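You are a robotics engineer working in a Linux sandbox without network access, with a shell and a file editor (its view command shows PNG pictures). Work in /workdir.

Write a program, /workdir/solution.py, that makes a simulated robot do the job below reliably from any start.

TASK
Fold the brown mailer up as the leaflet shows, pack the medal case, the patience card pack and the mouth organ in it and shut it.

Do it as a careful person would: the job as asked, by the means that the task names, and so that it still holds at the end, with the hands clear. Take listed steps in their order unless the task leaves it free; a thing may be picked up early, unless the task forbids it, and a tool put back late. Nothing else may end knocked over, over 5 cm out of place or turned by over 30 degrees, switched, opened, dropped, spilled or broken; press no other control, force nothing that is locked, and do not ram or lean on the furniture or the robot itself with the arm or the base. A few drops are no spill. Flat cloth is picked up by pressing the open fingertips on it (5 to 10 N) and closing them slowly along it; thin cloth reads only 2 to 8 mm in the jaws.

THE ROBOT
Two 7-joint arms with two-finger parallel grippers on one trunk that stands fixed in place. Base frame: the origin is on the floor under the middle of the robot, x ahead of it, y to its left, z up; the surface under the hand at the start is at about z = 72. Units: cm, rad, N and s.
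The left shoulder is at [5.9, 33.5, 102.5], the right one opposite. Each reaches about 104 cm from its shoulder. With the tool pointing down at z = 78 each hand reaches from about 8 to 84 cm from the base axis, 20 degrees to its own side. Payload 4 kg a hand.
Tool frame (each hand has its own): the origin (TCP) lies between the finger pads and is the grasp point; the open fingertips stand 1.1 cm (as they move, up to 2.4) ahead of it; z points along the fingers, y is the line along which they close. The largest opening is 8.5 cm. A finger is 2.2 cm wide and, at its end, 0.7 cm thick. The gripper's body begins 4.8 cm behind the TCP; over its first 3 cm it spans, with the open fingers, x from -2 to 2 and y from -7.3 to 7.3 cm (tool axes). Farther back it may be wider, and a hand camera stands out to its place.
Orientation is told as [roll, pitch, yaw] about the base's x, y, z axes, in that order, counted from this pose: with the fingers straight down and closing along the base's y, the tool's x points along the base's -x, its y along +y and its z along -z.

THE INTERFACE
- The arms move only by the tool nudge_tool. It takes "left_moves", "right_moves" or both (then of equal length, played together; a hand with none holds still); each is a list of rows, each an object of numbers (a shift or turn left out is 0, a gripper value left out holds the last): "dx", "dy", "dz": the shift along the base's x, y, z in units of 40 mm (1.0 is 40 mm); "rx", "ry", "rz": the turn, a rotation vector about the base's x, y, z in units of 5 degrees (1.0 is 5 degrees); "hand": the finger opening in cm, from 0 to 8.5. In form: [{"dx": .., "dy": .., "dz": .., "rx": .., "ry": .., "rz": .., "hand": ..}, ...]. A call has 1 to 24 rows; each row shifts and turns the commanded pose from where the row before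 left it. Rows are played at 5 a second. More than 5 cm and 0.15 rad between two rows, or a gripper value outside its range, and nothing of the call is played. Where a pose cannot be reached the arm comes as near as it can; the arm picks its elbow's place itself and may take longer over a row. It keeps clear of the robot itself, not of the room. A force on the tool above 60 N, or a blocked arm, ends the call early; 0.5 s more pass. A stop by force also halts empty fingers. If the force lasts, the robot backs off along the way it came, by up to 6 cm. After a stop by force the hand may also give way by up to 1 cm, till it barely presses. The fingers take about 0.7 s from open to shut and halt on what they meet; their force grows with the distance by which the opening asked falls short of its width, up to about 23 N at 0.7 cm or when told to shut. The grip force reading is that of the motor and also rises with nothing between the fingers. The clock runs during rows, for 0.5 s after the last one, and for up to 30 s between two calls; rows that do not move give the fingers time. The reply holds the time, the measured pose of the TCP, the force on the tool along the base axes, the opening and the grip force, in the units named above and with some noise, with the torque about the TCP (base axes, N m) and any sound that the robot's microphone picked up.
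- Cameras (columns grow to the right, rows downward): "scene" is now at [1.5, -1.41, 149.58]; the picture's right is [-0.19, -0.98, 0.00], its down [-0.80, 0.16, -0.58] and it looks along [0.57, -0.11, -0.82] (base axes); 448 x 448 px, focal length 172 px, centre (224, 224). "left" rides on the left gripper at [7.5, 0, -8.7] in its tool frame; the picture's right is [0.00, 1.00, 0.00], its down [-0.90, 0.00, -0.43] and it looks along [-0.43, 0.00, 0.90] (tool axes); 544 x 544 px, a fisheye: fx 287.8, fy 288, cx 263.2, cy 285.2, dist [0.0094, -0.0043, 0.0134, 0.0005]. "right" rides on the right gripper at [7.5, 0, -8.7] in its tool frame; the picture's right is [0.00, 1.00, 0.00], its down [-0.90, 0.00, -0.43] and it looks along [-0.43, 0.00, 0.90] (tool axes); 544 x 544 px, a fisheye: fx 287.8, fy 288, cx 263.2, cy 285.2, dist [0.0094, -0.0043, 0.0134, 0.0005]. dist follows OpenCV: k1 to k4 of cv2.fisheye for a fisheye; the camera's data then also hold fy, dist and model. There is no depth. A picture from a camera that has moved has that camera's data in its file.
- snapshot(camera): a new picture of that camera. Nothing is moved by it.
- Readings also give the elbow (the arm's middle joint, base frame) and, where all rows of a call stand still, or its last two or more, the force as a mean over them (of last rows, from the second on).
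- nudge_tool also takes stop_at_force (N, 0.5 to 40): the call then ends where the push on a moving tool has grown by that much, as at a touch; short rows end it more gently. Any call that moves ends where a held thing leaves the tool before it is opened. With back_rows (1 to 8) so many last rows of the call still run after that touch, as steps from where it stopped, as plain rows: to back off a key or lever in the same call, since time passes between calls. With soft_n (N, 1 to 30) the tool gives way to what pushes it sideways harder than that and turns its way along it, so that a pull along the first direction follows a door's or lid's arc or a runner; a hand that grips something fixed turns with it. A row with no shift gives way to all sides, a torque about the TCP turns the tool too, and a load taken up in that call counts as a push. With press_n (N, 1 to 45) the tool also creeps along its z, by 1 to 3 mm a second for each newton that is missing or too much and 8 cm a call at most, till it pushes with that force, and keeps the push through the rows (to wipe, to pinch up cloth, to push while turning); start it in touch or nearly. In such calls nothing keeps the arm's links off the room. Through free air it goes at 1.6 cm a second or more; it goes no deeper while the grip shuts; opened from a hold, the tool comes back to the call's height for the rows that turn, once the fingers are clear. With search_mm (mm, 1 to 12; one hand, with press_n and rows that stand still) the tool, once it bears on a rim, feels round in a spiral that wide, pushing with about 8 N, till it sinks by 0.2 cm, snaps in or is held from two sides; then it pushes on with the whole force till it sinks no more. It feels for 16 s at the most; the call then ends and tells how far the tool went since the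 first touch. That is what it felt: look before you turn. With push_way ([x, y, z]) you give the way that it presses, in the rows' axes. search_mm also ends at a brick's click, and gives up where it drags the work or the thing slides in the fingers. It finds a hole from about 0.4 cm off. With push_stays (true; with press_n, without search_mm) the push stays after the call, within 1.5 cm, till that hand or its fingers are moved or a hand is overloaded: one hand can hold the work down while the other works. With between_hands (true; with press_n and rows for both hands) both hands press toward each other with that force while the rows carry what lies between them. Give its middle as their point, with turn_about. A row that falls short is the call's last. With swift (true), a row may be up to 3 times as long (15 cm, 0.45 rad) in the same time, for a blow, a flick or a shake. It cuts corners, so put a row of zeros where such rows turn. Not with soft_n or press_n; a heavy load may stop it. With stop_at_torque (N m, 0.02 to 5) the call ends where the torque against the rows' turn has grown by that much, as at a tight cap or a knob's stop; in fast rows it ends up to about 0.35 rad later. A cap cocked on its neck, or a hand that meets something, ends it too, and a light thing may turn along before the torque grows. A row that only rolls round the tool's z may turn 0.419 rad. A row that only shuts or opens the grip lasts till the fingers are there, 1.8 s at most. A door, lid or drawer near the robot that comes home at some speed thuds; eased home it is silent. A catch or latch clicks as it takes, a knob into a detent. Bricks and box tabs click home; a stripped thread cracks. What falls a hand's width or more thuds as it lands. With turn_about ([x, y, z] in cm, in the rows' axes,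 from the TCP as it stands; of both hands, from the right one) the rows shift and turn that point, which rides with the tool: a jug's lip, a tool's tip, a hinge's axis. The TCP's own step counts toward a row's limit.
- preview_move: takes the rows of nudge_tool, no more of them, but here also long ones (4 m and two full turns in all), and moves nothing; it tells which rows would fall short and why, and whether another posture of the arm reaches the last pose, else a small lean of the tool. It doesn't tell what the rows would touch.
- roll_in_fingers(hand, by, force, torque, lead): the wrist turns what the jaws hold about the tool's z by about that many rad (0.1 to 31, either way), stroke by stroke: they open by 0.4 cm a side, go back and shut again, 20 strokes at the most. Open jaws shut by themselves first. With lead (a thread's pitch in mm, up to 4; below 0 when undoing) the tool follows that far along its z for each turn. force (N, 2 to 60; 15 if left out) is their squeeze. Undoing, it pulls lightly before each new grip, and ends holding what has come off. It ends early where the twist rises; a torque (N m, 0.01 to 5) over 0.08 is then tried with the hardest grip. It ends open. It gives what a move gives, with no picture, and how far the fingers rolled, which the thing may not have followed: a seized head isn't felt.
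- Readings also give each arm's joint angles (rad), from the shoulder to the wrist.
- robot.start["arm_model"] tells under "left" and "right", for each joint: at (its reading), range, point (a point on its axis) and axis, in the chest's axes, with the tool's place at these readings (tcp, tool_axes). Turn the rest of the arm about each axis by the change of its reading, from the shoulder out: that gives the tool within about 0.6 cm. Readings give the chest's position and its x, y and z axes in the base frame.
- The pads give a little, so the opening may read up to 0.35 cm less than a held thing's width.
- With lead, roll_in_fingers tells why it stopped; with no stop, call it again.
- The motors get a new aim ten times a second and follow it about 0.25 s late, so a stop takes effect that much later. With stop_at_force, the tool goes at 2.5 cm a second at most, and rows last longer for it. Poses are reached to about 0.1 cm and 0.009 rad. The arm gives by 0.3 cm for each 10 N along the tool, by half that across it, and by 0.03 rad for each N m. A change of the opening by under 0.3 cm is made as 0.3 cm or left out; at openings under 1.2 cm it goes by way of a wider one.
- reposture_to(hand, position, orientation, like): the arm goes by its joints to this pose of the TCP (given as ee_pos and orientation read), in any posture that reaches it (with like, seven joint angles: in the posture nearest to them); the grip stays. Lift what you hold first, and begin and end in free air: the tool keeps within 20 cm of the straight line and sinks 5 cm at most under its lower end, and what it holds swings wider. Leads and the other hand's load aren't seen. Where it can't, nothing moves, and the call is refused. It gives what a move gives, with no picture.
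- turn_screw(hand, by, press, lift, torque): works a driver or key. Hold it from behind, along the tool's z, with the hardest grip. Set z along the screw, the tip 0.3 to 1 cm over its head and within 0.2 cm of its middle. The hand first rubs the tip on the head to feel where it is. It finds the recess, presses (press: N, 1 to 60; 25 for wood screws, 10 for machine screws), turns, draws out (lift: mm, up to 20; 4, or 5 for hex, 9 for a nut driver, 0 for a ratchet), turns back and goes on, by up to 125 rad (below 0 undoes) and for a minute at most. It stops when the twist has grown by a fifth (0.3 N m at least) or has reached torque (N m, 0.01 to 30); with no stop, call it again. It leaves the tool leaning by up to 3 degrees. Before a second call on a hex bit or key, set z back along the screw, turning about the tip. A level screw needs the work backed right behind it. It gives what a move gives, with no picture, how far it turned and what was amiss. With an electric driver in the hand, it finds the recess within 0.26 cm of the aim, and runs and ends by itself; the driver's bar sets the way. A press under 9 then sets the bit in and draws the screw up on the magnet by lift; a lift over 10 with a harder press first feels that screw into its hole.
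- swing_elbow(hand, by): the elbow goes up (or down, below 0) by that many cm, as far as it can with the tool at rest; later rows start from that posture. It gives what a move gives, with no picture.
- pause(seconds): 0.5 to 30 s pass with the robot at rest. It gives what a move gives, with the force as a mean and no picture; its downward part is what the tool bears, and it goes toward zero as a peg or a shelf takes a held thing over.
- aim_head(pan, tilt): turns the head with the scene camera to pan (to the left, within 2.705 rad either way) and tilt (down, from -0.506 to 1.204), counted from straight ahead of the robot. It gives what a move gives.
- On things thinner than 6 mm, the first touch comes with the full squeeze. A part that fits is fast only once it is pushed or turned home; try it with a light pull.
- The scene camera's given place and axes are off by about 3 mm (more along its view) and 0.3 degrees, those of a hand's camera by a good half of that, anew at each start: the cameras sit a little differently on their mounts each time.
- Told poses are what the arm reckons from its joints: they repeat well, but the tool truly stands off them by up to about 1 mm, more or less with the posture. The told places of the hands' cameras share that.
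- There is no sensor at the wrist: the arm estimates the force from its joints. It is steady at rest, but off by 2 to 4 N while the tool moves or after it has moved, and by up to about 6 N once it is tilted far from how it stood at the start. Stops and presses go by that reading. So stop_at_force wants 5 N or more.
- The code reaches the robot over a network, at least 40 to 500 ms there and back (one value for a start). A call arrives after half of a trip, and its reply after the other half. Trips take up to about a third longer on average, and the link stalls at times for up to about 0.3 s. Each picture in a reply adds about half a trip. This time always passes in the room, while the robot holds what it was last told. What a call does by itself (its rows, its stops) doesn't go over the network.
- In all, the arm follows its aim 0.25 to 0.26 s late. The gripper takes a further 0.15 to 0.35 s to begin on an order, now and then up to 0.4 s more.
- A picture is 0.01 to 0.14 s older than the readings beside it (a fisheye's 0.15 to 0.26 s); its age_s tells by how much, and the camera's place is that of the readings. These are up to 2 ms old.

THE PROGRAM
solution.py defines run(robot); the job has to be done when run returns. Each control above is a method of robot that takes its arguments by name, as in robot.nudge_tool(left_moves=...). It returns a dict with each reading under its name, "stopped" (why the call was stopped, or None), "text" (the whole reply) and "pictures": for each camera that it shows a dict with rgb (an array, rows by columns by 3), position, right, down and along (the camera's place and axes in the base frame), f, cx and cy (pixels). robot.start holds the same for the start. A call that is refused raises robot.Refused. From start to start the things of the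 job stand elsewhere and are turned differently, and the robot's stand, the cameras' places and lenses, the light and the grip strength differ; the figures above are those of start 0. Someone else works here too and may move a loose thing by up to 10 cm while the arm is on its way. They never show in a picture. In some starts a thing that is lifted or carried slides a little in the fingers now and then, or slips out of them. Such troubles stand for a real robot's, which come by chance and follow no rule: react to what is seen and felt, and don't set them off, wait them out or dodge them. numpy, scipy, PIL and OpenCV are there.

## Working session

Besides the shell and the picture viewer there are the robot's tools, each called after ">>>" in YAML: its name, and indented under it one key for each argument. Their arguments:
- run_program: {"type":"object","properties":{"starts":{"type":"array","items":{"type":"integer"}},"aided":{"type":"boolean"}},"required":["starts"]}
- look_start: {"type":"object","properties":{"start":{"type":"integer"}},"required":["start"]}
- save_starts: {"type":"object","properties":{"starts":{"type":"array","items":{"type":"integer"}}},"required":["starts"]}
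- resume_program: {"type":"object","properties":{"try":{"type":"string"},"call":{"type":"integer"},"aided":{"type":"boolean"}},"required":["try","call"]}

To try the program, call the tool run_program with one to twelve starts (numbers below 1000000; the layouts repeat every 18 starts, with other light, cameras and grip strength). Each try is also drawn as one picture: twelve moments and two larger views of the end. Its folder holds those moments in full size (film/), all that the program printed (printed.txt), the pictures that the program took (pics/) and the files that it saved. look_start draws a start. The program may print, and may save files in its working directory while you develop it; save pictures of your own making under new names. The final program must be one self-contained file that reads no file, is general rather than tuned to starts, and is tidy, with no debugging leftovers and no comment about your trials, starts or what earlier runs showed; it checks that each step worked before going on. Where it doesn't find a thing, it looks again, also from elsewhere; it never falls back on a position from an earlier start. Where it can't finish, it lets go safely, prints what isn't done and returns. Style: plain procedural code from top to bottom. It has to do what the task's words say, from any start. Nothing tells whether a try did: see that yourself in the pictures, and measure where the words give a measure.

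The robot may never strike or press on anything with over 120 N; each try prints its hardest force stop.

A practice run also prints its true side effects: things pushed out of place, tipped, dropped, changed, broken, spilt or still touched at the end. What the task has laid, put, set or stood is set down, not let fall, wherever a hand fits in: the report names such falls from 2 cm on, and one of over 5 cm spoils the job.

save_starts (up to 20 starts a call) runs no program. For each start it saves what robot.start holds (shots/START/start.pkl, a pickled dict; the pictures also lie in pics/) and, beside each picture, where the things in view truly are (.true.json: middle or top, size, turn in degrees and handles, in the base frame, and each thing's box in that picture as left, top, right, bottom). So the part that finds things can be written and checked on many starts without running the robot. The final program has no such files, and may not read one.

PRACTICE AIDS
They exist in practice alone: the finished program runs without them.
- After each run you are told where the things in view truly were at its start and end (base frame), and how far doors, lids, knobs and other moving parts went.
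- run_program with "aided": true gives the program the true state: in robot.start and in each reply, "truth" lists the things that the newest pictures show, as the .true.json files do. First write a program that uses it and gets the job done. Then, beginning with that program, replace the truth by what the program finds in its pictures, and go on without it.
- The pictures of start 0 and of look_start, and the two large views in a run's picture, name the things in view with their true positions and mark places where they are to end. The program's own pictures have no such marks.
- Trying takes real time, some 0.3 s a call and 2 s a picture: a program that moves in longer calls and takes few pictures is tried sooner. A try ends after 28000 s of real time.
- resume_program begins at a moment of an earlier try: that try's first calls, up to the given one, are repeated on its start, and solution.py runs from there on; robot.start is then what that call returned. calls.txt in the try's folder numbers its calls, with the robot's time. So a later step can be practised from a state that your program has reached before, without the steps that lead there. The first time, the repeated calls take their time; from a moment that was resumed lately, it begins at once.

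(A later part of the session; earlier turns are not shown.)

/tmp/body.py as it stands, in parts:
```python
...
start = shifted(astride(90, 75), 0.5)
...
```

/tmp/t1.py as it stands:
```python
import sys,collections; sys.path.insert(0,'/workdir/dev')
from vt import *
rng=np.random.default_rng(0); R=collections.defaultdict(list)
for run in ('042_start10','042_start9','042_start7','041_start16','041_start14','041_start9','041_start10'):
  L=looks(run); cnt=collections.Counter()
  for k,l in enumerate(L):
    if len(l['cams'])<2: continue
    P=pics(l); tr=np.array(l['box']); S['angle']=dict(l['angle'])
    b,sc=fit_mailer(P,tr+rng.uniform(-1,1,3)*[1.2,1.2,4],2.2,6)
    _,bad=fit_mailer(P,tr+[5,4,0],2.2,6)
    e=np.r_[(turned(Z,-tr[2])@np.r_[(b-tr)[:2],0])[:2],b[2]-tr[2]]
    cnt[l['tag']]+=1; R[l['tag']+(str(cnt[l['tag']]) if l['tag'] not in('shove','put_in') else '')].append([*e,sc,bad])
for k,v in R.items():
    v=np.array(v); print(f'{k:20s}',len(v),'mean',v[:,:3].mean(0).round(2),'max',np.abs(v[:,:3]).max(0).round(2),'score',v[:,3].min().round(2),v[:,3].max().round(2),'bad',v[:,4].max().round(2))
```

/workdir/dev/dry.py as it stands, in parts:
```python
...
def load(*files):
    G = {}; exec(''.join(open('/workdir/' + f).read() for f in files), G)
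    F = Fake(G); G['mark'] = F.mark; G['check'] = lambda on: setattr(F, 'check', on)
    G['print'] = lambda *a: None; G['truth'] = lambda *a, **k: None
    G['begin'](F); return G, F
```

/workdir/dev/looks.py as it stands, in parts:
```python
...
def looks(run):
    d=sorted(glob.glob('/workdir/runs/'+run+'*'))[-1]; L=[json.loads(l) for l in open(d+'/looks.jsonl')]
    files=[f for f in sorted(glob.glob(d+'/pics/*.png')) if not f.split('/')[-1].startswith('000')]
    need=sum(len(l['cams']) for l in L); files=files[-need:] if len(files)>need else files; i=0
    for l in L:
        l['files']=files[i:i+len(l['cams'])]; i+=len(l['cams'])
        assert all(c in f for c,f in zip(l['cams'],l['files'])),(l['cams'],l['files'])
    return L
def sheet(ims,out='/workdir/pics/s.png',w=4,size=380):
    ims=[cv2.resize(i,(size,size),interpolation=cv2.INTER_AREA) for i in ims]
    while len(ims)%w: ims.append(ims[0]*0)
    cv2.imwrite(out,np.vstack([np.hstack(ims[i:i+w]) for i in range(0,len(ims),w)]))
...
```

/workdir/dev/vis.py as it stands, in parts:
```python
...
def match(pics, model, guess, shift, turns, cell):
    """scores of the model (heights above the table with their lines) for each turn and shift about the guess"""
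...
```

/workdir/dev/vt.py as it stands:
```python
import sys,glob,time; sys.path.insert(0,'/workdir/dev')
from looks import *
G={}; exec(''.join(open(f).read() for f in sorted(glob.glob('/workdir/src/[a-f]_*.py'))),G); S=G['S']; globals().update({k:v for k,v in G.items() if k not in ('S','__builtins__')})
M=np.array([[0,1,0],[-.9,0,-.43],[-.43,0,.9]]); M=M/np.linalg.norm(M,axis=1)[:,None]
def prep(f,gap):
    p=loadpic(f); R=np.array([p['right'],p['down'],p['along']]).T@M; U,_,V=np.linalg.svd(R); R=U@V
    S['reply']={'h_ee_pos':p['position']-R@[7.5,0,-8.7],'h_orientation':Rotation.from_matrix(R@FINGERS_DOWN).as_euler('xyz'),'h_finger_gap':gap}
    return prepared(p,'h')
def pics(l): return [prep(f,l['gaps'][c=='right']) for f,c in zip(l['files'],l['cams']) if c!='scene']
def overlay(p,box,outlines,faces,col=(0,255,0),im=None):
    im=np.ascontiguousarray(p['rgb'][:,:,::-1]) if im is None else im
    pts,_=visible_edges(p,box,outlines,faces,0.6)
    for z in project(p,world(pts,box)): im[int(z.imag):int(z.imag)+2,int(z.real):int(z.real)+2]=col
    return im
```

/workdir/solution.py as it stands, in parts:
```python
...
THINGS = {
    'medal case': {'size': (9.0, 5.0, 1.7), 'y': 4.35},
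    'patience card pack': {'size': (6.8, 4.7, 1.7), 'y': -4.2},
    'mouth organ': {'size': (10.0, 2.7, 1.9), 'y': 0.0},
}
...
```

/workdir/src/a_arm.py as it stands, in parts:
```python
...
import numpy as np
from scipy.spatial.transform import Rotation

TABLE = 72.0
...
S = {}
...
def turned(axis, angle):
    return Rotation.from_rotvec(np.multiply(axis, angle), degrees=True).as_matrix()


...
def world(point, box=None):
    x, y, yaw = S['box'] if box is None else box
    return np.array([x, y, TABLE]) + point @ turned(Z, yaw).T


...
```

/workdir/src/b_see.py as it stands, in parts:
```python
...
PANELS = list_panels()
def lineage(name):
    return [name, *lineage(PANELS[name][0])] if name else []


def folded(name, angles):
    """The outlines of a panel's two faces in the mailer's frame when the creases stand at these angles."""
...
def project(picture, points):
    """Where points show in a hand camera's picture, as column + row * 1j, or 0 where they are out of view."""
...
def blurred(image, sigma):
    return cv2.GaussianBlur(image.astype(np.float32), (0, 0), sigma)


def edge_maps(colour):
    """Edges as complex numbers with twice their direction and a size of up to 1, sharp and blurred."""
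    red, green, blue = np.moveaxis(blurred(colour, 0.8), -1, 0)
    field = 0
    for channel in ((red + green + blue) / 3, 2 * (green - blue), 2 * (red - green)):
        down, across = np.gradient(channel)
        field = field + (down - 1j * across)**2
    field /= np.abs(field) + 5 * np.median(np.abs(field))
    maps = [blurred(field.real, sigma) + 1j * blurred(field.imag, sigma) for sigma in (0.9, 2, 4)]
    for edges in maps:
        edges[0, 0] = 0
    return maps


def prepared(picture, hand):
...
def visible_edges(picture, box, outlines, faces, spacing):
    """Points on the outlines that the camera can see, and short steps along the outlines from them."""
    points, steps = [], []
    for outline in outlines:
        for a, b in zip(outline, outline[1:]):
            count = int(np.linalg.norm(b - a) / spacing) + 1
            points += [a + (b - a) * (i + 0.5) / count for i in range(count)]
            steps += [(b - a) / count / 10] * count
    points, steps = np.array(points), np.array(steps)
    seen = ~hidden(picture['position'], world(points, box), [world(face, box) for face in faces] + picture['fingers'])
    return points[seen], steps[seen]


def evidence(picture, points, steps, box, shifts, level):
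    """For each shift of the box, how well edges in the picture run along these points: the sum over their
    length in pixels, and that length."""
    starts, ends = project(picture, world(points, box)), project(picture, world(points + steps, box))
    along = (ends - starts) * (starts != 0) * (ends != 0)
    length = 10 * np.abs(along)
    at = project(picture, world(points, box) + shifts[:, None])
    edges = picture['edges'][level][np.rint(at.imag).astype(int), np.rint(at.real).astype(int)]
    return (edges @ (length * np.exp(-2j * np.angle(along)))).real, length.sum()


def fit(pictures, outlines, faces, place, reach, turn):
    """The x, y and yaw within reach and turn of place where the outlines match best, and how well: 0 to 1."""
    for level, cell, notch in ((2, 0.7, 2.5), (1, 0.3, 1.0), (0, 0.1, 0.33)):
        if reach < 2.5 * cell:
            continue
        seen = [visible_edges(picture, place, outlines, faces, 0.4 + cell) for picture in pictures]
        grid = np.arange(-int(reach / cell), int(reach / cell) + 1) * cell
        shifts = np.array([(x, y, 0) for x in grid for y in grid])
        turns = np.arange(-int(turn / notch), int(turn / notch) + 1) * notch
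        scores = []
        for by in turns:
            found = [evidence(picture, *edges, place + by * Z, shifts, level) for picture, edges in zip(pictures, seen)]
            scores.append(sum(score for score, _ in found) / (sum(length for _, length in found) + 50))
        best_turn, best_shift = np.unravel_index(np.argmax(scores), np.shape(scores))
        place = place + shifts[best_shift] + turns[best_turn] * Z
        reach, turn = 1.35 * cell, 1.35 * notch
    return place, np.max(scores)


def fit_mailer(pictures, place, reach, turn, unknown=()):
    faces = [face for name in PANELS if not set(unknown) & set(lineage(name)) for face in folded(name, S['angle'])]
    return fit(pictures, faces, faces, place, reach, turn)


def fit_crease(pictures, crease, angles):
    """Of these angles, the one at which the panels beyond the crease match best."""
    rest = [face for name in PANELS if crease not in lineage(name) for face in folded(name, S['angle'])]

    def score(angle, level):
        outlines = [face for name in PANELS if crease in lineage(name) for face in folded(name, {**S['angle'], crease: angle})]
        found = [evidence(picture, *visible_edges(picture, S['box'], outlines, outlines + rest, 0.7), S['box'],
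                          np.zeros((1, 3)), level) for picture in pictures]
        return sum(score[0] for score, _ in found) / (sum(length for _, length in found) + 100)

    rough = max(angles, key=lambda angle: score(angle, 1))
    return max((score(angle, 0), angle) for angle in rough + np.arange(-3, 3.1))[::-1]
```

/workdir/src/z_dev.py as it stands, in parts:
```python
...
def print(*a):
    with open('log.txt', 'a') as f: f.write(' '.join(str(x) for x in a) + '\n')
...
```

```bash
cd /workdir; python3 - <<'E'
s=open('src/b_see.py').read()
s=s.replace('''def evidence(picture, points, steps, box, shifts, level):''','''def sample(image, at):
    return image[np.rint(at.imag).astype(int), np.rint(at.real).astype(int)]


def evidence(picture, points, steps, box, shifts, level):''')
s=s.replace('''    at = project(picture, world(points, box) + shifts[:, None])
    edges = picture['edges'][level][np.rint(at.imag).astype(int), np.rint(at.real).astype(int)]
''','''    edges = sample(picture['edges'][level], project(picture, world(points, box) + shifts[:, None]))
''')
s=s.replace('''        seen = [visible_edges(picture, place, outlines, faces, 0.4 + cell) for picture in pictures]
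''','''        seen = [visible_edges(picture, place, outlines, faces, 0.1 + 4 * cell) for picture in pictures]
''')
s+='''

def find_table_edge(picture):
    """The x of the table's near edge beside the left shoulder, where the wood's yellow ends, and how sharply it does."""
    xs, ys = np.arange(28, 54, 0.1), np.arange(-5, 56.0)
    yellow = blurred(picture['colour'] @ [0.5, 0.5, -1], 0.8)
    options = []
    for slope in np.arange(-0.08, 0.081, 0.005):
        at = project(picture, np.add.outer(xs, slope * (ys - 25))[..., None] * X + ys[:, None] * Y + TABLE * Z)
        values = sample(yellow, at)
        rise = (np.clip(values[4:] - values[:-4], -0.2, 0.2) * (at[4:] != 0) * (at[:-4] != 0)).mean(1)
        options.append((rise.max(), xs[rise.argmax() + 2], slope))
    return max(options)
'''
open('src/b_see.py','w').write(s)
E
cat > /tmp/t2.py <<'E'
import sys,pickle; sys.path.insert(0,'/workdir/dev'); sys.path.insert(0,'/tmp')
from vt import *; from avg import T
ims=[]
for n in range(18):
    s=pickle.load(open(f'/workdir/shots/{n}/start.pkl','rb')); m=T(n)['brown mailer']; tr=np.r_[m['centre'][:2],m['yaw']+90]
    S['reply']=s; S['angle']={}; p=prepared(s['pictures']['left'],'left'); t=time.time()
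    b,sc=fit_mailer([p],np.array([58,22,0.]),20,60)
    print(n,tr,np.round(b-tr,2),f'{sc:.2f} {time.time()-t:.1f}s',np.round(find_table_edge(p),3),np.round(find_table_edge(prepared(s['pictures']['right'],'right')),3),np.round(s['left_ee_pos']))
for r in ('042_start10','042_start9','042_start7','041_start16','041_start14'):
    print(r,[np.round(find_table_edge(pics(l)[0]),3).tolist() for l in looks(r)[:2]])
E
python3 /tmp/t2.py
```

```text
0 [ 55.8  19.7 -25. ] [ 0.2   0.2  -0.33] 0.28 1.6s [ 0.124 40.4    0.   ] [3.80e-02 4.01e+01 0.00e+00] [50. 21. 97.]
1 [60.1 22.2 10. ] [0.1 0.  0. ] 0.21 1.7s [ 0.156 40.2    0.   ] [7.40e-02 3.99e+01 5.00e-03] [ 50.  22. 100.]
2 [56.1 18.8 17. ] [-0.2  0.1  0.5] 0.21 1.5s [1.34e-01 3.97e+01 5.00e-03] [5.00e-02 4.02e+01 1.00e-02] [51. 18. 99.]
3 [ 62.5  30.2 -14. ] [-0.1  0.1  0.5] 0.20 1.9s [ 0.165 39.9    0.   ] [ 0.111 40.2    0.   ] [ 49.  23. 103.]
4 [ 59.3  19.5 -20. ] [-0.5  -0.3   0.66] 0.17 1.6s [1.18e-01 3.95e+01 5.00e-03] [8.10e-02 3.99e+01 5.00e-03] [ 52.  16. 102.]
5 [54.1 14.7 28. ] [-0.3  0.2  0.5] 0.21 2.0s [ 0.099 39.8    0.   ] [ 0.047 40.     0.   ] [ 51.  18. 102.]
6 [56.1 18.4 37. ] [-0.3   0.2   0.17] 0.23 1.8s [ 0.109 39.8    0.   ] [ 0.049 39.7    0.   ] [52. 17. 98.]
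7 [ 57.   35.9 -11. ] [-0.1  -0.2   0.33] 0.20 1.9s [1.29e-01 3.98e+01 5.00e-03] [ 1.40e-01  3.99e+01 -5.00e-03] [54. 39. 99.]
8 [ 52.1  16.7 -23. ] [-0.3  -0.1  -0.17] 0.28 1.8s [ 0.075 39.8    0.   ] [1.40e-02 3.66e+01 7.50e-02] [52. 15. 97.]
9 [ 56.6  16.  -15. ] [-0.3  -0.2   0.33] 0.20 2.4s [ 0.14 39.6   0.  ] [7.30e-02 3.99e+01 1.00e-02] [ 49.  23. 104.]
10 [57.8  9.6 19. ] [0.   0.1  0.33] 0.17 1.9s [ 0.108 39.8    0.   ] [3.30e-02 4.05e+01 0.00e+00] [ 52.  15. 103.]
11 [59.6 22.3 14. ] [-0.3  0.1  0. ] 0.18 2.1s [1.25e-01 3.97e+01 5.00e-03] [ 0.076 40.     0.   ] [ 49.  23. 102.]
12 [60.1 23.2 23. ] [-0.4   0.2   0.83] 0.24 1.9s [ 1.54e-01  3.98e+01 -5.00e-03] [9.70e-02 4.02e+01 5.00e-03] [ 52.  28. 102.]
13 [62.  27.9  0. ] [ -6.4  -24.7   17.83] 0.08 2.2s [ 0.146 39.8    0.   ] [ 0.094 39.5    0.   ] [ 50.  22. 104.]
14 [ 56.9  26.2 -32. ] [ 0.2  -0.4  -0.17] 0.26 1.8s [1.12e-01 4.03e+01 5.00e-03] [5.20e-02 4.02e+01 1.00e-02] [55. 30. 96.]
15 [ 60.6  25.7 -16. ] [ 0.1  -0.2   0.33] 0.23 1.8s [1.06e-01 4.00e+01 1.00e-02] [ 0.093 39.9    0.   ] [ 53.  26. 100.]
16 [62.6 30.6 47. ] [-0.3 -0.2 -0.5] 0.20 2.1s [ 0.171 39.8    0.   ] [1.09e-01 4.01e+01 1.00e-02] [ 47.  28. 102.]
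17 [57.9 20.6 19. ] [-0.3 -0.2 -0.5] 0.18 2.0s [1.29e-01 3.96e+01 1.00e-02] [ 0.087 40.     0.   ] [ 50.  22. 104.]
042_start10 [[0.088, 40.0, 0.0], [0.055, 40.2, -0.005]]
042_start9 [[0.119, 39.9, 0.005], [0.046, 39.8, 0.01]]
042_start7 [[0.114, 40.4, 0.0], [0.073, 39.9, 0.0]]
041_start16 [[0.0, 28.2, 0.08], [0.065, 40.4, -0.005]]
041_start14 [[0.011, 51.5, 0.03], [0.057, 39.8, -0.005]]
```

```bash
cd /workdir; python3 - <<'E'
s=open('src/b_see.py').read()
a=s.index('def fit(pictures'); b=s.index('def fit_mailer')
s=s[:a]+'''def fit(pictures, outlines, faces, place, reach, turn, level=2):
    """How well the outlines match at best, from 0 to 1, and at which x, y and yaw within reach and turn of place."""
    cell, notch = ((0.1, 0.33), (0.28, 1.0), (0.7, 2.5))[level]
    seen = [visible_edges(picture, place, outlines, faces, 0.1 + 4 * cell) for picture in pictures]
    grid, turns = (np.arange(-int(most / step), int(most / step) + 1) * step for most, step in ((reach, cell), (turn, notch)))
    shifts = np.array([(x, y, 0) for x in grid for y in grid])
    scores = np.array([agreement(pictures, seen, place + by * Z, shifts, level) for by in turns])
    peaks = scores * (scores == maximum_filter(scores.reshape(-1, len(grid), len(grid)), 3).reshape(scores.shape))
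    best = zip(*np.unravel_index(np.argsort(-peaks, axis=None)[:1 + int(reach)], scores.shape))
    found = [(scores[i, j], place + turns[i] * Z + shifts[j]) for i, j in best]
    if level:
        found = [fit(pictures, outlines, faces, near, 1.5 * cell, 1.5 * notch, level - 1) for _, near in found]
    return max(found, key=lambda match: match[0])


'''+s[b:]
a=s.index('def evidence('); b=s.index('def fit(pictures')
s=s[:a]+'''def agreement(pictures, seen, box, shifts, level):
    """For each shift of the box, how well the edges in the pictures run along the outlines that should be seen."""
    total, pixels = 0, 100
    for picture, (points, steps) in zip(pictures, seen):
        starts, ends = project(picture, world(points, box)), project(picture, world(points + steps / 10, box))
        along = 10 * (ends - starts) * (starts != 0) * (ends != 0)
        edges = sample(picture['edges'][level], project(picture, world(points, box) + shifts[:, None]))
        total += (edges @ (np.abs(along) * np.exp(-2j * np.angle(along)))).real
        pixels += np.abs(along).sum()
    return total / pixels


'''+s[b:]
s=s.replace("steps += [(b - a) / count / 10] * count","steps += [(b - a) / count] * count").replace("and short steps along the outlines from them","and the pieces of outline that they stand for")
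a=s.index("        found = [evidence(picture, *visible"); b=s.index("    rough = max(")
s=s[:a]+'''        seen = [visible_edges(picture, S['box'], outlines, outlines + rest, 0.7) for picture in pictures]
        return agreement(pictures, seen, S['box'], np.zeros((1, 3)), level)[0]

'''+s[b:]
s=s.replace("""    maps = [blurred(field.real, sigma) + 1j * blurred(field.imag, sigma) for sigma in (0.9, 2, 4)]
""","""    *maps, grain = [blurred(field.real, sigma) + 1j * blurred(field.imag, sigma) for sigma in (0.9, 1.8, 3, 12)]
    maps = [edges - grain for edges in maps]
""")
open('src/b_see.py','w').write(s)
s=open('src/a_arm.py').read()
s=s.replace("from scipy.spatial.transform","from scipy.ndimage import maximum_filter\nfrom scipy.spatial.transform")
open('src/a_arm.py','w').write(s)
E
sed -i 's/b,sc=fit_mailer/sc,b=fit_mailer/; s/_,bad=fit/bad,_=fit/' /tmp/t1.py /tmp/t2.py; sed -i 's/,np.round(find_table_edge(p),3).*$/)/; /^for r in/,$d' /tmp/t2.py; python3 /tmp/t2.py & python3 /tmp/t1.py > /tmp/o1; wait; cat /tmp/o1
```

```text
0 [ 55.8  19.7 -25. ] [ 0.2   0.2  -0.33] 0.23 8.3s
1 [60.1 22.2 10. ] [0.2 0.  0. ] 0.17 9.1s
2 [56.1 18.8 17. ] [-0.2   0.02  0.5 ] 0.17 8.5s
3 [ 62.5  30.2 -14. ] [-0.1   0.12  0.17] 0.15 9.0s
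4 [ 59.3  19.5 -20. ] [-0.42 -0.22  0.66] 0.14 10.8s
5 [54.1 14.7 28. ] [-0.3  0.2  0.5] 0.18 9.5s
6 [56.1 18.4 37. ] [-0.3   0.2   0.17] 0.20 10.7s
7 [ 57.   35.9 -11. ] [-0.02 -0.12  0.33] 0.16 10.9s
8 [ 52.1  16.7 -23. ] [-0.22 -0.08 -0.17] 0.23 11.2s
9 [ 56.6  16.  -15. ] [-0.32 -0.12  0.66] 0.16 13.3s
10 [57.8  9.6 19. ] [0.02 0.08 0.33] 0.14 10.8s
11 [59.6 22.3 14. ] [-0.3   0.08  0.  ] 0.15 12.7s
12 [60.1 23.2 23. ] [-0.42  0.1   0.5 ] 0.20 11.2s
13 [62.  27.9  0. ] [-0.12 -0.3   0.  ] 0.13 9.6s
14 [ 56.9  26.2 -32. ] [ 0.2  -0.38 -0.17] 0.22 10.5s
15 [ 60.6  25.7 -16. ] [ 0.1  -0.22  0.33] 0.19 8.9s
16 [62.6 30.6 47. ] [-0.3 -0.2 -0.5] 0.18 9.1s
17 [57.9 20.6 19. ] [-0.42 -0.08 -0.5 ] 0.15 9.0s
fold_box1            6 mean [ 0.05 -0.02 -0.06] max [0.34 0.59 0.84] score 0.1 0.2 bad 0.1
shove                14 mean [ 0.1  -0.13  0.28] max [0.33 0.47 1.02] score 0.12 0.25 bad 0.07
fold_front_wall1     7 mean [ 0.03 -0.01  0.21] max [0.33 0.18 0.73] score 0.14 0.21 bad 0.05
fold_back_wall1      3 mean [0.06 0.02 0.04] max [0.21 0.03 0.16] score 0.17 0.18 bad 0.07
fold_back_wall2      2 mean [ 0.01  0.2  -0.19] max [0.11 0.26 0.34] score 0.17 0.22 bad 0.08
fold_ear1            3 mean [-0.12  0.04 -0.02] max [0.3  0.05 0.3 ] score 0.2 0.24 bad 0.12
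fold_ear2            3 mean [-0.09  0.02 -0.12] max [0.19 0.07 0.37] score 0.2 0.27 bad 0.09
fold_ear3            3 mean [ 0.05  0.05 -0.13] max [0.23 0.15 0.81] score 0.21 0.27 bad 0.13
fold_ear4            3 mean [ 0.03  0.03 -0.18] max [0.3  0.14 0.65] score 0.2 0.29 bad 0.1
fold_side_wall1      2 mean [-0.06 -0.13  0.86] max [0.18 0.22 1.26] score 0.23 0.25 bad 0.1
fold_side_wall2      2 mean [-0.17 -0.07 -0.13] max [0.33 0.08 0.74] score 0.23 0.25 bad 0.14
take_front_wall1     2 mean [ 0.1  -0.15  0.42] max [0.11 0.18 0.53] score 0.27 0.32 bad 0.08
fold_side_wall3      2 mean [ 0.11  0.04 -0.6 ] max [0.13 0.09 0.94] score 0.21 0.26 bad 0.11
fold_side_wall4      2 mean [0.18 0.03 0.03] max [0.51 0.08 0.43] score 0.13 0.13 bad 0.07
stand_for_packing1   2 mean [0.   0.14 0.08] max [0.06 0.15 0.5 ] score 0.25 0.29 bad 0.07
put_in               12 mean [-0.    0.15 -0.23] max [0.23 0.48 0.69] score 0.12 0.22 bad 0.05
fold_flap1           2 mean [0.12 0.03 0.53] max [0.26 0.08 0.92] score 0.26 0.26 bad 0.05
fold_wing1           2 mean [-0.    0.16  0.69] max [0.05 0.23 1.62] score 0.22 0.28 bad 0.07
fold_wing2           2 mean [0.04 0.16 0.06] max [0.14 0.39 0.12] score 0.25 0.31 bad 0.07
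tuck_lid1            2 mean [-0.26  0.1   0.19] max [0.43 0.11 0.45] score 0.26 0.27 bad 0.08
tuck_lid2            1 mean [-0.04  0.18  0.23] max [0.04 0.18 0.23] score 0.33 0.33 bad 0.02
main1                1 mean [0.09 0.17 0.45] max [0.09 0.17 0.45] score 0.34 0.34 bad 0.01
fold_box2            1 mean [0.15 0.12 0.21] max [0.15 0.12 0.21] score 0.25 0.25 bad 0.1
fold_box3            1 mean [0.03 0.2  0.06] max [0.03 0.2  0.06] score 0.26 0.26 bad 0.1
fold_box4            1 mean [ 0.01  0.06 -0.94] max [0.01 0.06 0.94] score 0.22 0.22 bad 0.1
fold_box5            1 mean [ 0.14 -0.25  0.37] max [0.14 0.25 0.37] score 0.25 0.25 bad 0.08
fold_box6            1 mean [-0.07 -0.21 -0.22] max [0.07 0.21 0.22] score 0.21 0.21 bad 0.13
fold_box7            1 mean [ 0.04 -1.06 -1.  ] max [0.04 1.06 1.  ] score 0.11 0.11 bad 0.07
fold_box8            1 mean [ 0.16 -0.39  0.33] max [0.16 0.39 0.33] score 0.26 0.26 bad 0.05
```

```bash
cd /workdir; sed -i 's/\[:1 + int(reach)\]/[:1 + int(reach \/ 2)]/' src/b_see.py; cat > /tmp/t3.py <<'E'
import sys,collections; sys.path.insert(0,'/workdir/dev')
from vt import *
ASK={'fold_front_wall1':['front'],'fold_back_wall2':['back'],'fold_ear1':['back','front ear 1'],'fold_ear2':['back','back ear 1'],'fold_ear3':['back','front ear -1'],'fold_ear4':['back','back ear -1'],'take_front_wall1':['back'],'stand_for_packing1':['back'],'fold_flap1':['flap'],'fold_wing1':['wing -1'],'fold_wing2':['wing 1'],'tuck_lid1':['flap','wing 1','wing -1'],'tuck_lid2':['lid'],'fold_side_wall2':['outer -1','top -1','inner -1'],'fold_side_wall4':['outer 1','top 1','inner 1']}
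rng=np.random.default_rng(0); R=collections.defaultdict(list)
for run in ('042_start10','042_start9','042_start7','041_start16','041_start14','041_start9','041_start10'):
  L=looks(run); cnt=collections.Counter()
  for k,l in enumerate(L):
    cnt[l['tag']]+=1; key=l['tag']+str(cnt[l['tag']])
    if key not in ASK: continue
    P=pics(l); tr=np.array(l['box']); S['angle']=dict(l['angle']); ask=ASK[key]
    sc,b=fit_mailer(P,tr+rng.uniform(-1,1,3)*[.5,.5,2],1.5,5,ask); S['box']=(b+tr)/2
    e=np.r_[(turned(Z,-tr[2])@np.r_[(b-tr)[:2],0])[:2],b[2]-tr[2]]
    for n in ask:
        t=time.time(); a,s=fit_crease(P,n,np.arange(-10,126,3.)); S['angle'][n]=a
        R[key,n].append(f"{l['angle'].get(n,0):.0f}>{a:.0f}({s:.2f})")
    R[key,'~box'].append(f'{e.round(1).tolist()} {sc:.2f}')
for k,v in R.items(): print(*k,':',*v)
print(time.time()-t)
E
python3 /tmp/t3.py
```

```text
fold_front_wall1 front : 84>85(0.19) 85>85(0.30) 1>-8(0.24) 85>87(0.21) 84>83(0.23) 86>86(0.31) 0>1(0.25)
fold_front_wall1 ~box : [-0.3, -0.0, 0.7] 0.13 [0.0, 0.2, -0.2] 0.16 [-0.2, -0.2, 0.6] 0.14 [0.2, -0.2, 0.2] 0.16 [0.3, -0.0, 1.1] 0.15 [0.1, -0.2, 0.1] 0.14 [-0.2, 0.2, 0.2] 0.12
fold_back_wall2 back : 73>71(0.29) 72>72(0.14)
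fold_back_wall2 ~box : [-0.1, 0.2, -0.2] 0.18 [-0.1, 0.3, 0.1] 0.19
fold_ear1 back : 69>68(0.21) 69>69(0.19) 68>69(0.23)
fold_ear1 front ear 1 : 86>85(0.23) 85>83(0.27) 84>85(0.27)
fold_ear1 ~box : [0.0, -0.0, 0.2] 0.23 [-0.2, -0.2, 0.1] 0.19 [-0.0, 0.2, 0.5] 0.23
fold_ear2 back : 65>64(0.26) 63>65(0.22) 65>65(0.26)
fold_ear2 back ear 1 : 84>82(0.29) 83>84(0.26) 81>81(0.23)
fold_ear2 ~box : [0.0, -0.0, -0.5] 0.27 [0.2, 0.1, 1.3] 0.18 [-0.5, -0.0, -0.9] 0.21
fold_ear3 back : 65>63(0.29) 64>65(0.30) 64>64(0.19)
fold_ear3 front ear -1 : 87>83(0.23) 86>86(0.30) 86>88(0.27)
fold_ear3 ~box : [0.0, 0.0, 1.2] 0.19 [-0.2, -0.2, -0.3] 0.27 [0.0, -0.1, -0.7] 0.21
fold_ear4 back : 64>62(0.31) 62>63(0.36) 57>57(0.29)
fold_ear4 back ear -1 : 84>84(0.38) 84>87(0.39) 83>87(0.32)
fold_ear4 ~box : [0.1, 0.1, 0.8] 0.19 [-0.1, -0.2, -0.1] 0.24 [-0.0, 0.1, -0.6] 0.19
fold_side_wall2 outer -1 : 90>90(0.27) 90>90(0.26)
fold_side_wall2 top -1 : 80>76(0.29) 81>76(0.33)
fold_side_wall2 inner -1 : 99>99(0.22) 98>93(0.24)
fold_side_wall2 ~box : [-0.0, -0.3, 0.6] 0.22 [-0.4, -0.1, -1.0] 0.23
take_front_wall1 back : 88>88(0.24) 88>88(0.26)
take_front_wall1 ~box : [0.0, -0.1, 0.2] 0.32 [0.2, -0.1, 0.8] 0.24
fold_side_wall4 outer 1 : 0>98(0.14) 0>97(0.18)
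fold_side_wall4 top 1 : 1>-7(0.17) 1>-7(0.17)
fold_side_wall4 inner 1 : -0>118(0.10) -0>117(0.06)
fold_side_wall4 ~box : [0.5, 0.0, -0.5] 0.15 [-0.0, 0.1, -0.1] 0.16
stand_for_packing1 back : 89>89(0.13) 89>89(0.25)
stand_for_packing1 ~box : [-0.0, 0.1, -0.7] 0.30 [-0.1, 0.2, -0.3] 0.30
fold_flap1 flap : 68>12(0.19) 68>69(0.19)
fold_flap1 ~box : [0.1, 0.2, 0.2] 0.22 [0.0, 0.0, 0.5] 0.23
fold_wing1 wing -1 : 97>13(0.23) 99>8(0.26)
fold_wing1 ~box : [0.2, 0.1, 1.7] 0.22 [0.0, 0.1, 1.5] 0.29
fold_wing2 wing 1 : 94>-1(0.25) 95>0(0.23)
fold_wing2 ~box : [0.2, 0.4, -0.1] 0.28 [-0.1, -0.1, -0.2] 0.24
tuck_lid1 flap : 68>74(0.18) 68>9(0.06)
tuck_lid1 wing 1 : 94>104(0.21) 95>91(0.19)
tuck_lid1 wing -1 : 97>37(0.11) 96>43(0.03)
tuck_lid1 ~box : [-0.1, 0.1, -0.4] 0.18 [1.4, 0.1, -0.3] 0.14
tuck_lid2 lid : 91>86(0.38)
tuck_lid2 ~box : [-0.0, 0.3, -0.4] 0.25
0.31975412368774414
```

```bash
cd /workdir; cat > /tmp/t4.py <<'E'
import sys; sys.path.insert(0,'/workdir/dev')
from vt import *
ims=[]; L=looks(sys.argv[1])
for k in map(int,sys.argv[2:]):
    l=L[k]; P=pics(l); S['angle']=dict(l['angle']); F=[f for n in PANELS for f in folded(n,S['angle'])]
    ims+=[overlay(p,np.array(l['box']),F,F) for p in P]
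sheet(ims,size=480)
E
python3 /tmp/t4.py 042_start10 28 29 30 31
```

```text
(no output)
```

View /workdir/pics/s.png

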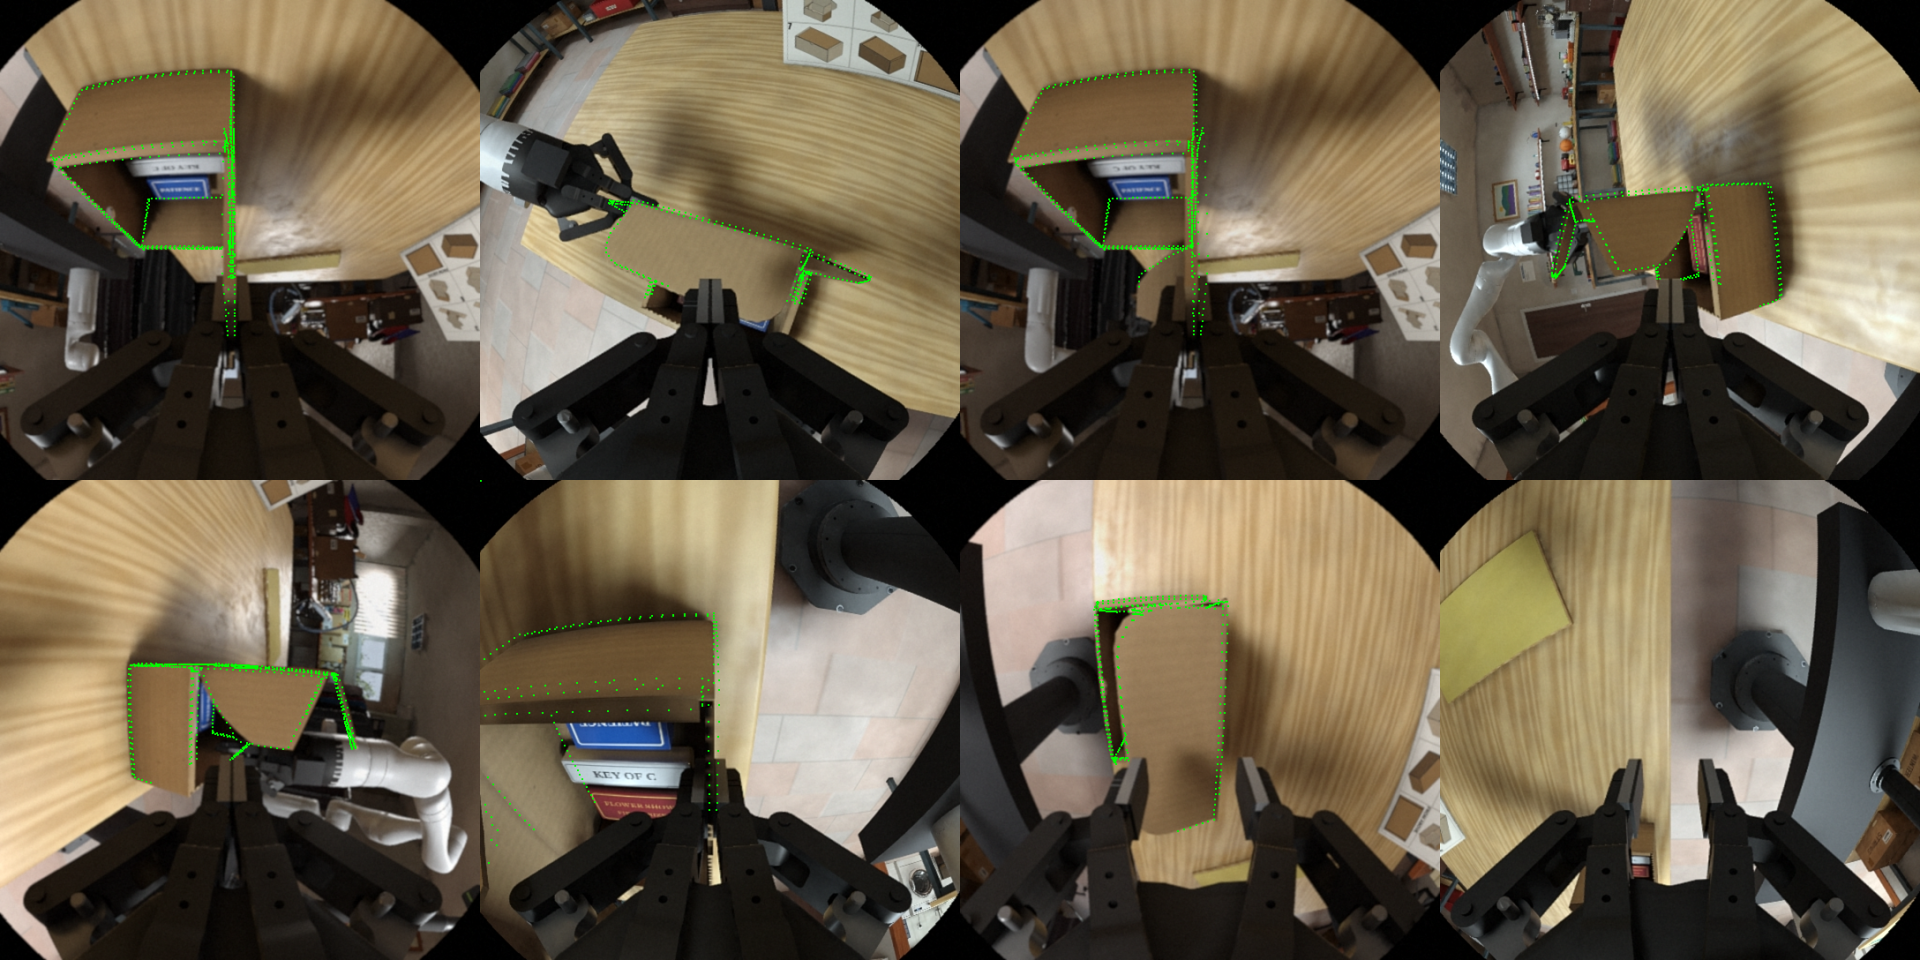

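```bash
cd /workdir; python3 - <<'E'
s=open('src/b_see.py').read()
a=s.index('def fit_mailer('); b=s.index('def find_table_edge')
s=s[:a]+'''def faces_of(names, angles):
    return [face for name in names for face in folded(name, angles)]


def beyond(*creases):
    return [name for name in PANELS if set(creases) & set(lineage(name))]


def fit_mailer(pictures, place, reach, turn, unsure=()):
    sure = [name for name in PANELS if name not in beyond(*unsure)]
    return fit(pictures, faces_of(sure, S['angle']), faces_of(PANELS, S['angle']), place, reach, turn)


def unexplained(picture, faces):
    """The picture without the edges of these faces."""
    at = project(picture, world(visible_edges(picture, S['box'], faces, faces, 0.1)[0]))
    free = np.ones(picture['edges'][0].shape, np.float32)
    free[at.imag.astype(int), at.real.astype(int)] = 0
    return dict(picture, edges=[edges * cv2.erode(free, np.ones((7, 7))) for edges in picture['edges']])


def fit_crease(pictures, crease):
    """The angle at which the panels beyond the crease match best."""
    rest = faces_of([name for name in PANELS if name not in beyond(crease)], S['angle'])
    pictures = [unexplained(picture, rest) for picture in pictures]

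    def score(angle, level):
        faces = faces_of(beyond(crease), {**S['angle'], crease: angle})
        seen = [visible_edges(picture, S['box'], faces, faces + rest, 0.7) for picture in pictures]
        return agreement(pictures, seen, S['box'], np.zeros((1, 3)), level)[0]

    rough = max(range(-6, 115, 3), key=lambda angle: score(angle, 1))
    S['dbg'] = score(rough, 0)
    return max(range(rough - 3, rough + 4), key=lambda angle: score(angle, 0))


'''+s[b:]
open('src/b_see.py','w').write(s)
s=open('/tmp/t3.py').read()
s=s.replace("a,s=fit_crease(P,n,np.arange(-10,126,3.))","a=fit_crease(P,n); s=S['dbg']").replace("'tuck_lid1':['flap','wing 1','wing -1']","'tuck_lid1':['back']").replace(",'fold_side_wall4':['outer 1','top 1','inner 1']","").replace("'fold_wing1':['wing -1']","'fold_wing1':['wing -1','flap']").replace("'fold_wing2':['wing 1']","'fold_wing2':['wing 1','flap']")
open('/tmp/t3.py','w').write(s)
E
python3 /tmp/t3.py | grep -v 'ear.*box' &
cat > /tmp/t5.py <<'E'
import sys,pickle; sys.path.insert(0,'/workdir/dev'); sys.path.insert(0,'/tmp')
from vt import *; from avg import T
out=[]; ims=[]
for n in range(18):
    s=pickle.load(open(f'/workdir/shots/{n}/start.pkl','rb')); t=T(n); S['reply']=s; p=prepared(s['pictures']['right'],'right')
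    g=np.array([(x,y,72) for x in range(42,95) for y in range(-50,20)],float); at=project(p,g); tab=np.median(sample(p['colour'],at[at!=0]),0)
    line=f'{n} tab {(tab@[[1/3,1,0],[1/3,-1,1],[1/3,0,-1]]).round(2)}'
    for k in THINGS:
        L,W,H=THINGS[k]['size']; g=np.array([(x,y,1.2+H) for x in np.linspace(-L/2+.3,L/2-.3,20) for y in np.linspace(-W/2+.3,W/2-.3,10)])
        at=project(p,world(g,[*t[k]['centre'][:2],t[k]['yaw']])); c=np.median(sample(p['colour'],at),0)-tab
        line+=f' {k[:5]} {(c@[[1/3,1,0],[1/3,-1,1],[1/3,0,-1]]).round(2)}'
    out.append(line); ims.append(p['rgb'][:,:,::-1])
print('\n'.join(out)); sheet(ims,w=6,size=300)
E
python3 /tmp/t5.py > /tmp/o5; wait; cat /tmp/o5
```

```text
fold_front_wall1 front : 84>85(0.13) 85>85(0.21) 1>-8(0.19) 85>87(0.17) 84>83(0.14) 86>86(0.22) 0>1(0.23)
fold_front_wall1 ~box : [-0.2, -0.1, 0.3] 0.13 [0.0, 0.1, -0.1] 0.16 [-0.2, -0.2, 0.6] 0.14 [0.2, 0.1, -0.2] 0.17 [0.3, 0.1, 0.8] 0.16 [0.1, -0.0, 0.1] 0.16 [-0.1, 0.2, 0.4] 0.12
fold_back_wall2 back : 73>71(0.27) 72>72(0.14)
fold_back_wall2 ~box : [-0.1, 0.2, -0.2] 0.18 [-0.1, 0.3, 0.2] 0.19
fold_ear1 back : 69>68(0.16) 69>69(0.16) 68>69(0.23)
fold_ear1 front ear 1 : 86>85(0.15) 85>88(0.11) 84>86(0.14)
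fold_ear2 back : 65>64(0.21) 63>65(0.20) 65>66(0.27)
fold_ear2 back ear 1 : 84>82(0.18) 83>86(0.20) 81>82(0.18)
fold_ear3 back : 65>63(0.26) 64>65(0.22) 64>65(0.13)
fold_ear3 front ear -1 : 87>80(0.12) 86>86(0.11) 86>87(0.13)
fold_ear4 back : 64>62(0.22) 62>63(0.32) 57>57(0.25)
fold_ear4 back ear -1 : 84>84(0.28) 84>86(0.32) 83>87(0.21)
fold_side_wall2 outer -1 : 90>90(0.07) 90>90(0.12)
fold_side_wall2 top -1 : 80>76(0.11) 81>70(0.16)
fold_side_wall2 inner -1 : 99>99(0.15) 98>105(0.06)
fold_side_wall2 ~box : [-0.0, -0.3, 0.6] 0.22 [-0.3, -0.1, -1.0] 0.24
take_front_wall1 back : 88>88(0.17) 88>88(0.15)
take_front_wall1 ~box : [0.0, -0.1, 0.3] 0.36 [0.3, -0.1, 0.4] 0.25
stand_for_packing1 back : 89>88(0.06) 89>89(0.14)
stand_for_packing1 ~box : [0.0, 0.1, -0.5] 0.31 [-0.1, 0.2, 0.1] 0.31
fold_flap1 flap : 68>78(0.07) 68>69(0.15)
fold_flap1 ~box : [0.2, 0.2, 0.4] 0.27 [0.0, 0.0, 0.4] 0.28
fold_wing1 wing -1 : 97>79(0.03) 99>96(0.08)
fold_wing1 flap : 68>70(0.22) 68>65(0.28)
fold_wing1 ~box : [0.0, 0.3, -0.1] 0.23 [0.0, 0.0, 1.5] 0.33
fold_wing2 wing 1 : 94>94(0.14) 95>95(0.10)
fold_wing2 flap : 68>67(0.40) 68>67(0.46)
fold_wing2 ~box : [0.1, 0.4, -0.1] 0.27 [-0.1, -0.1, 0.5] 0.23
tuck_lid1 back : 89>89(0.06) 89>90(0.11)
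tuck_lid1 ~box : [-0.1, 0.1, -0.1] 0.31 [-0.5, 0.1, 0.2] 0.29
tuck_lid2 lid : 91>40(0.08)
tuck_lid2 ~box : [0.0, 0.2, -0.0] 0.30
0.34212732315063477Traceback (most recent call last):
  File "/tmp/t5.py", line 8, in <module>
    for k in THINGS:
             ^^^^^^
NameError: name 'THINGS' is not defined
```

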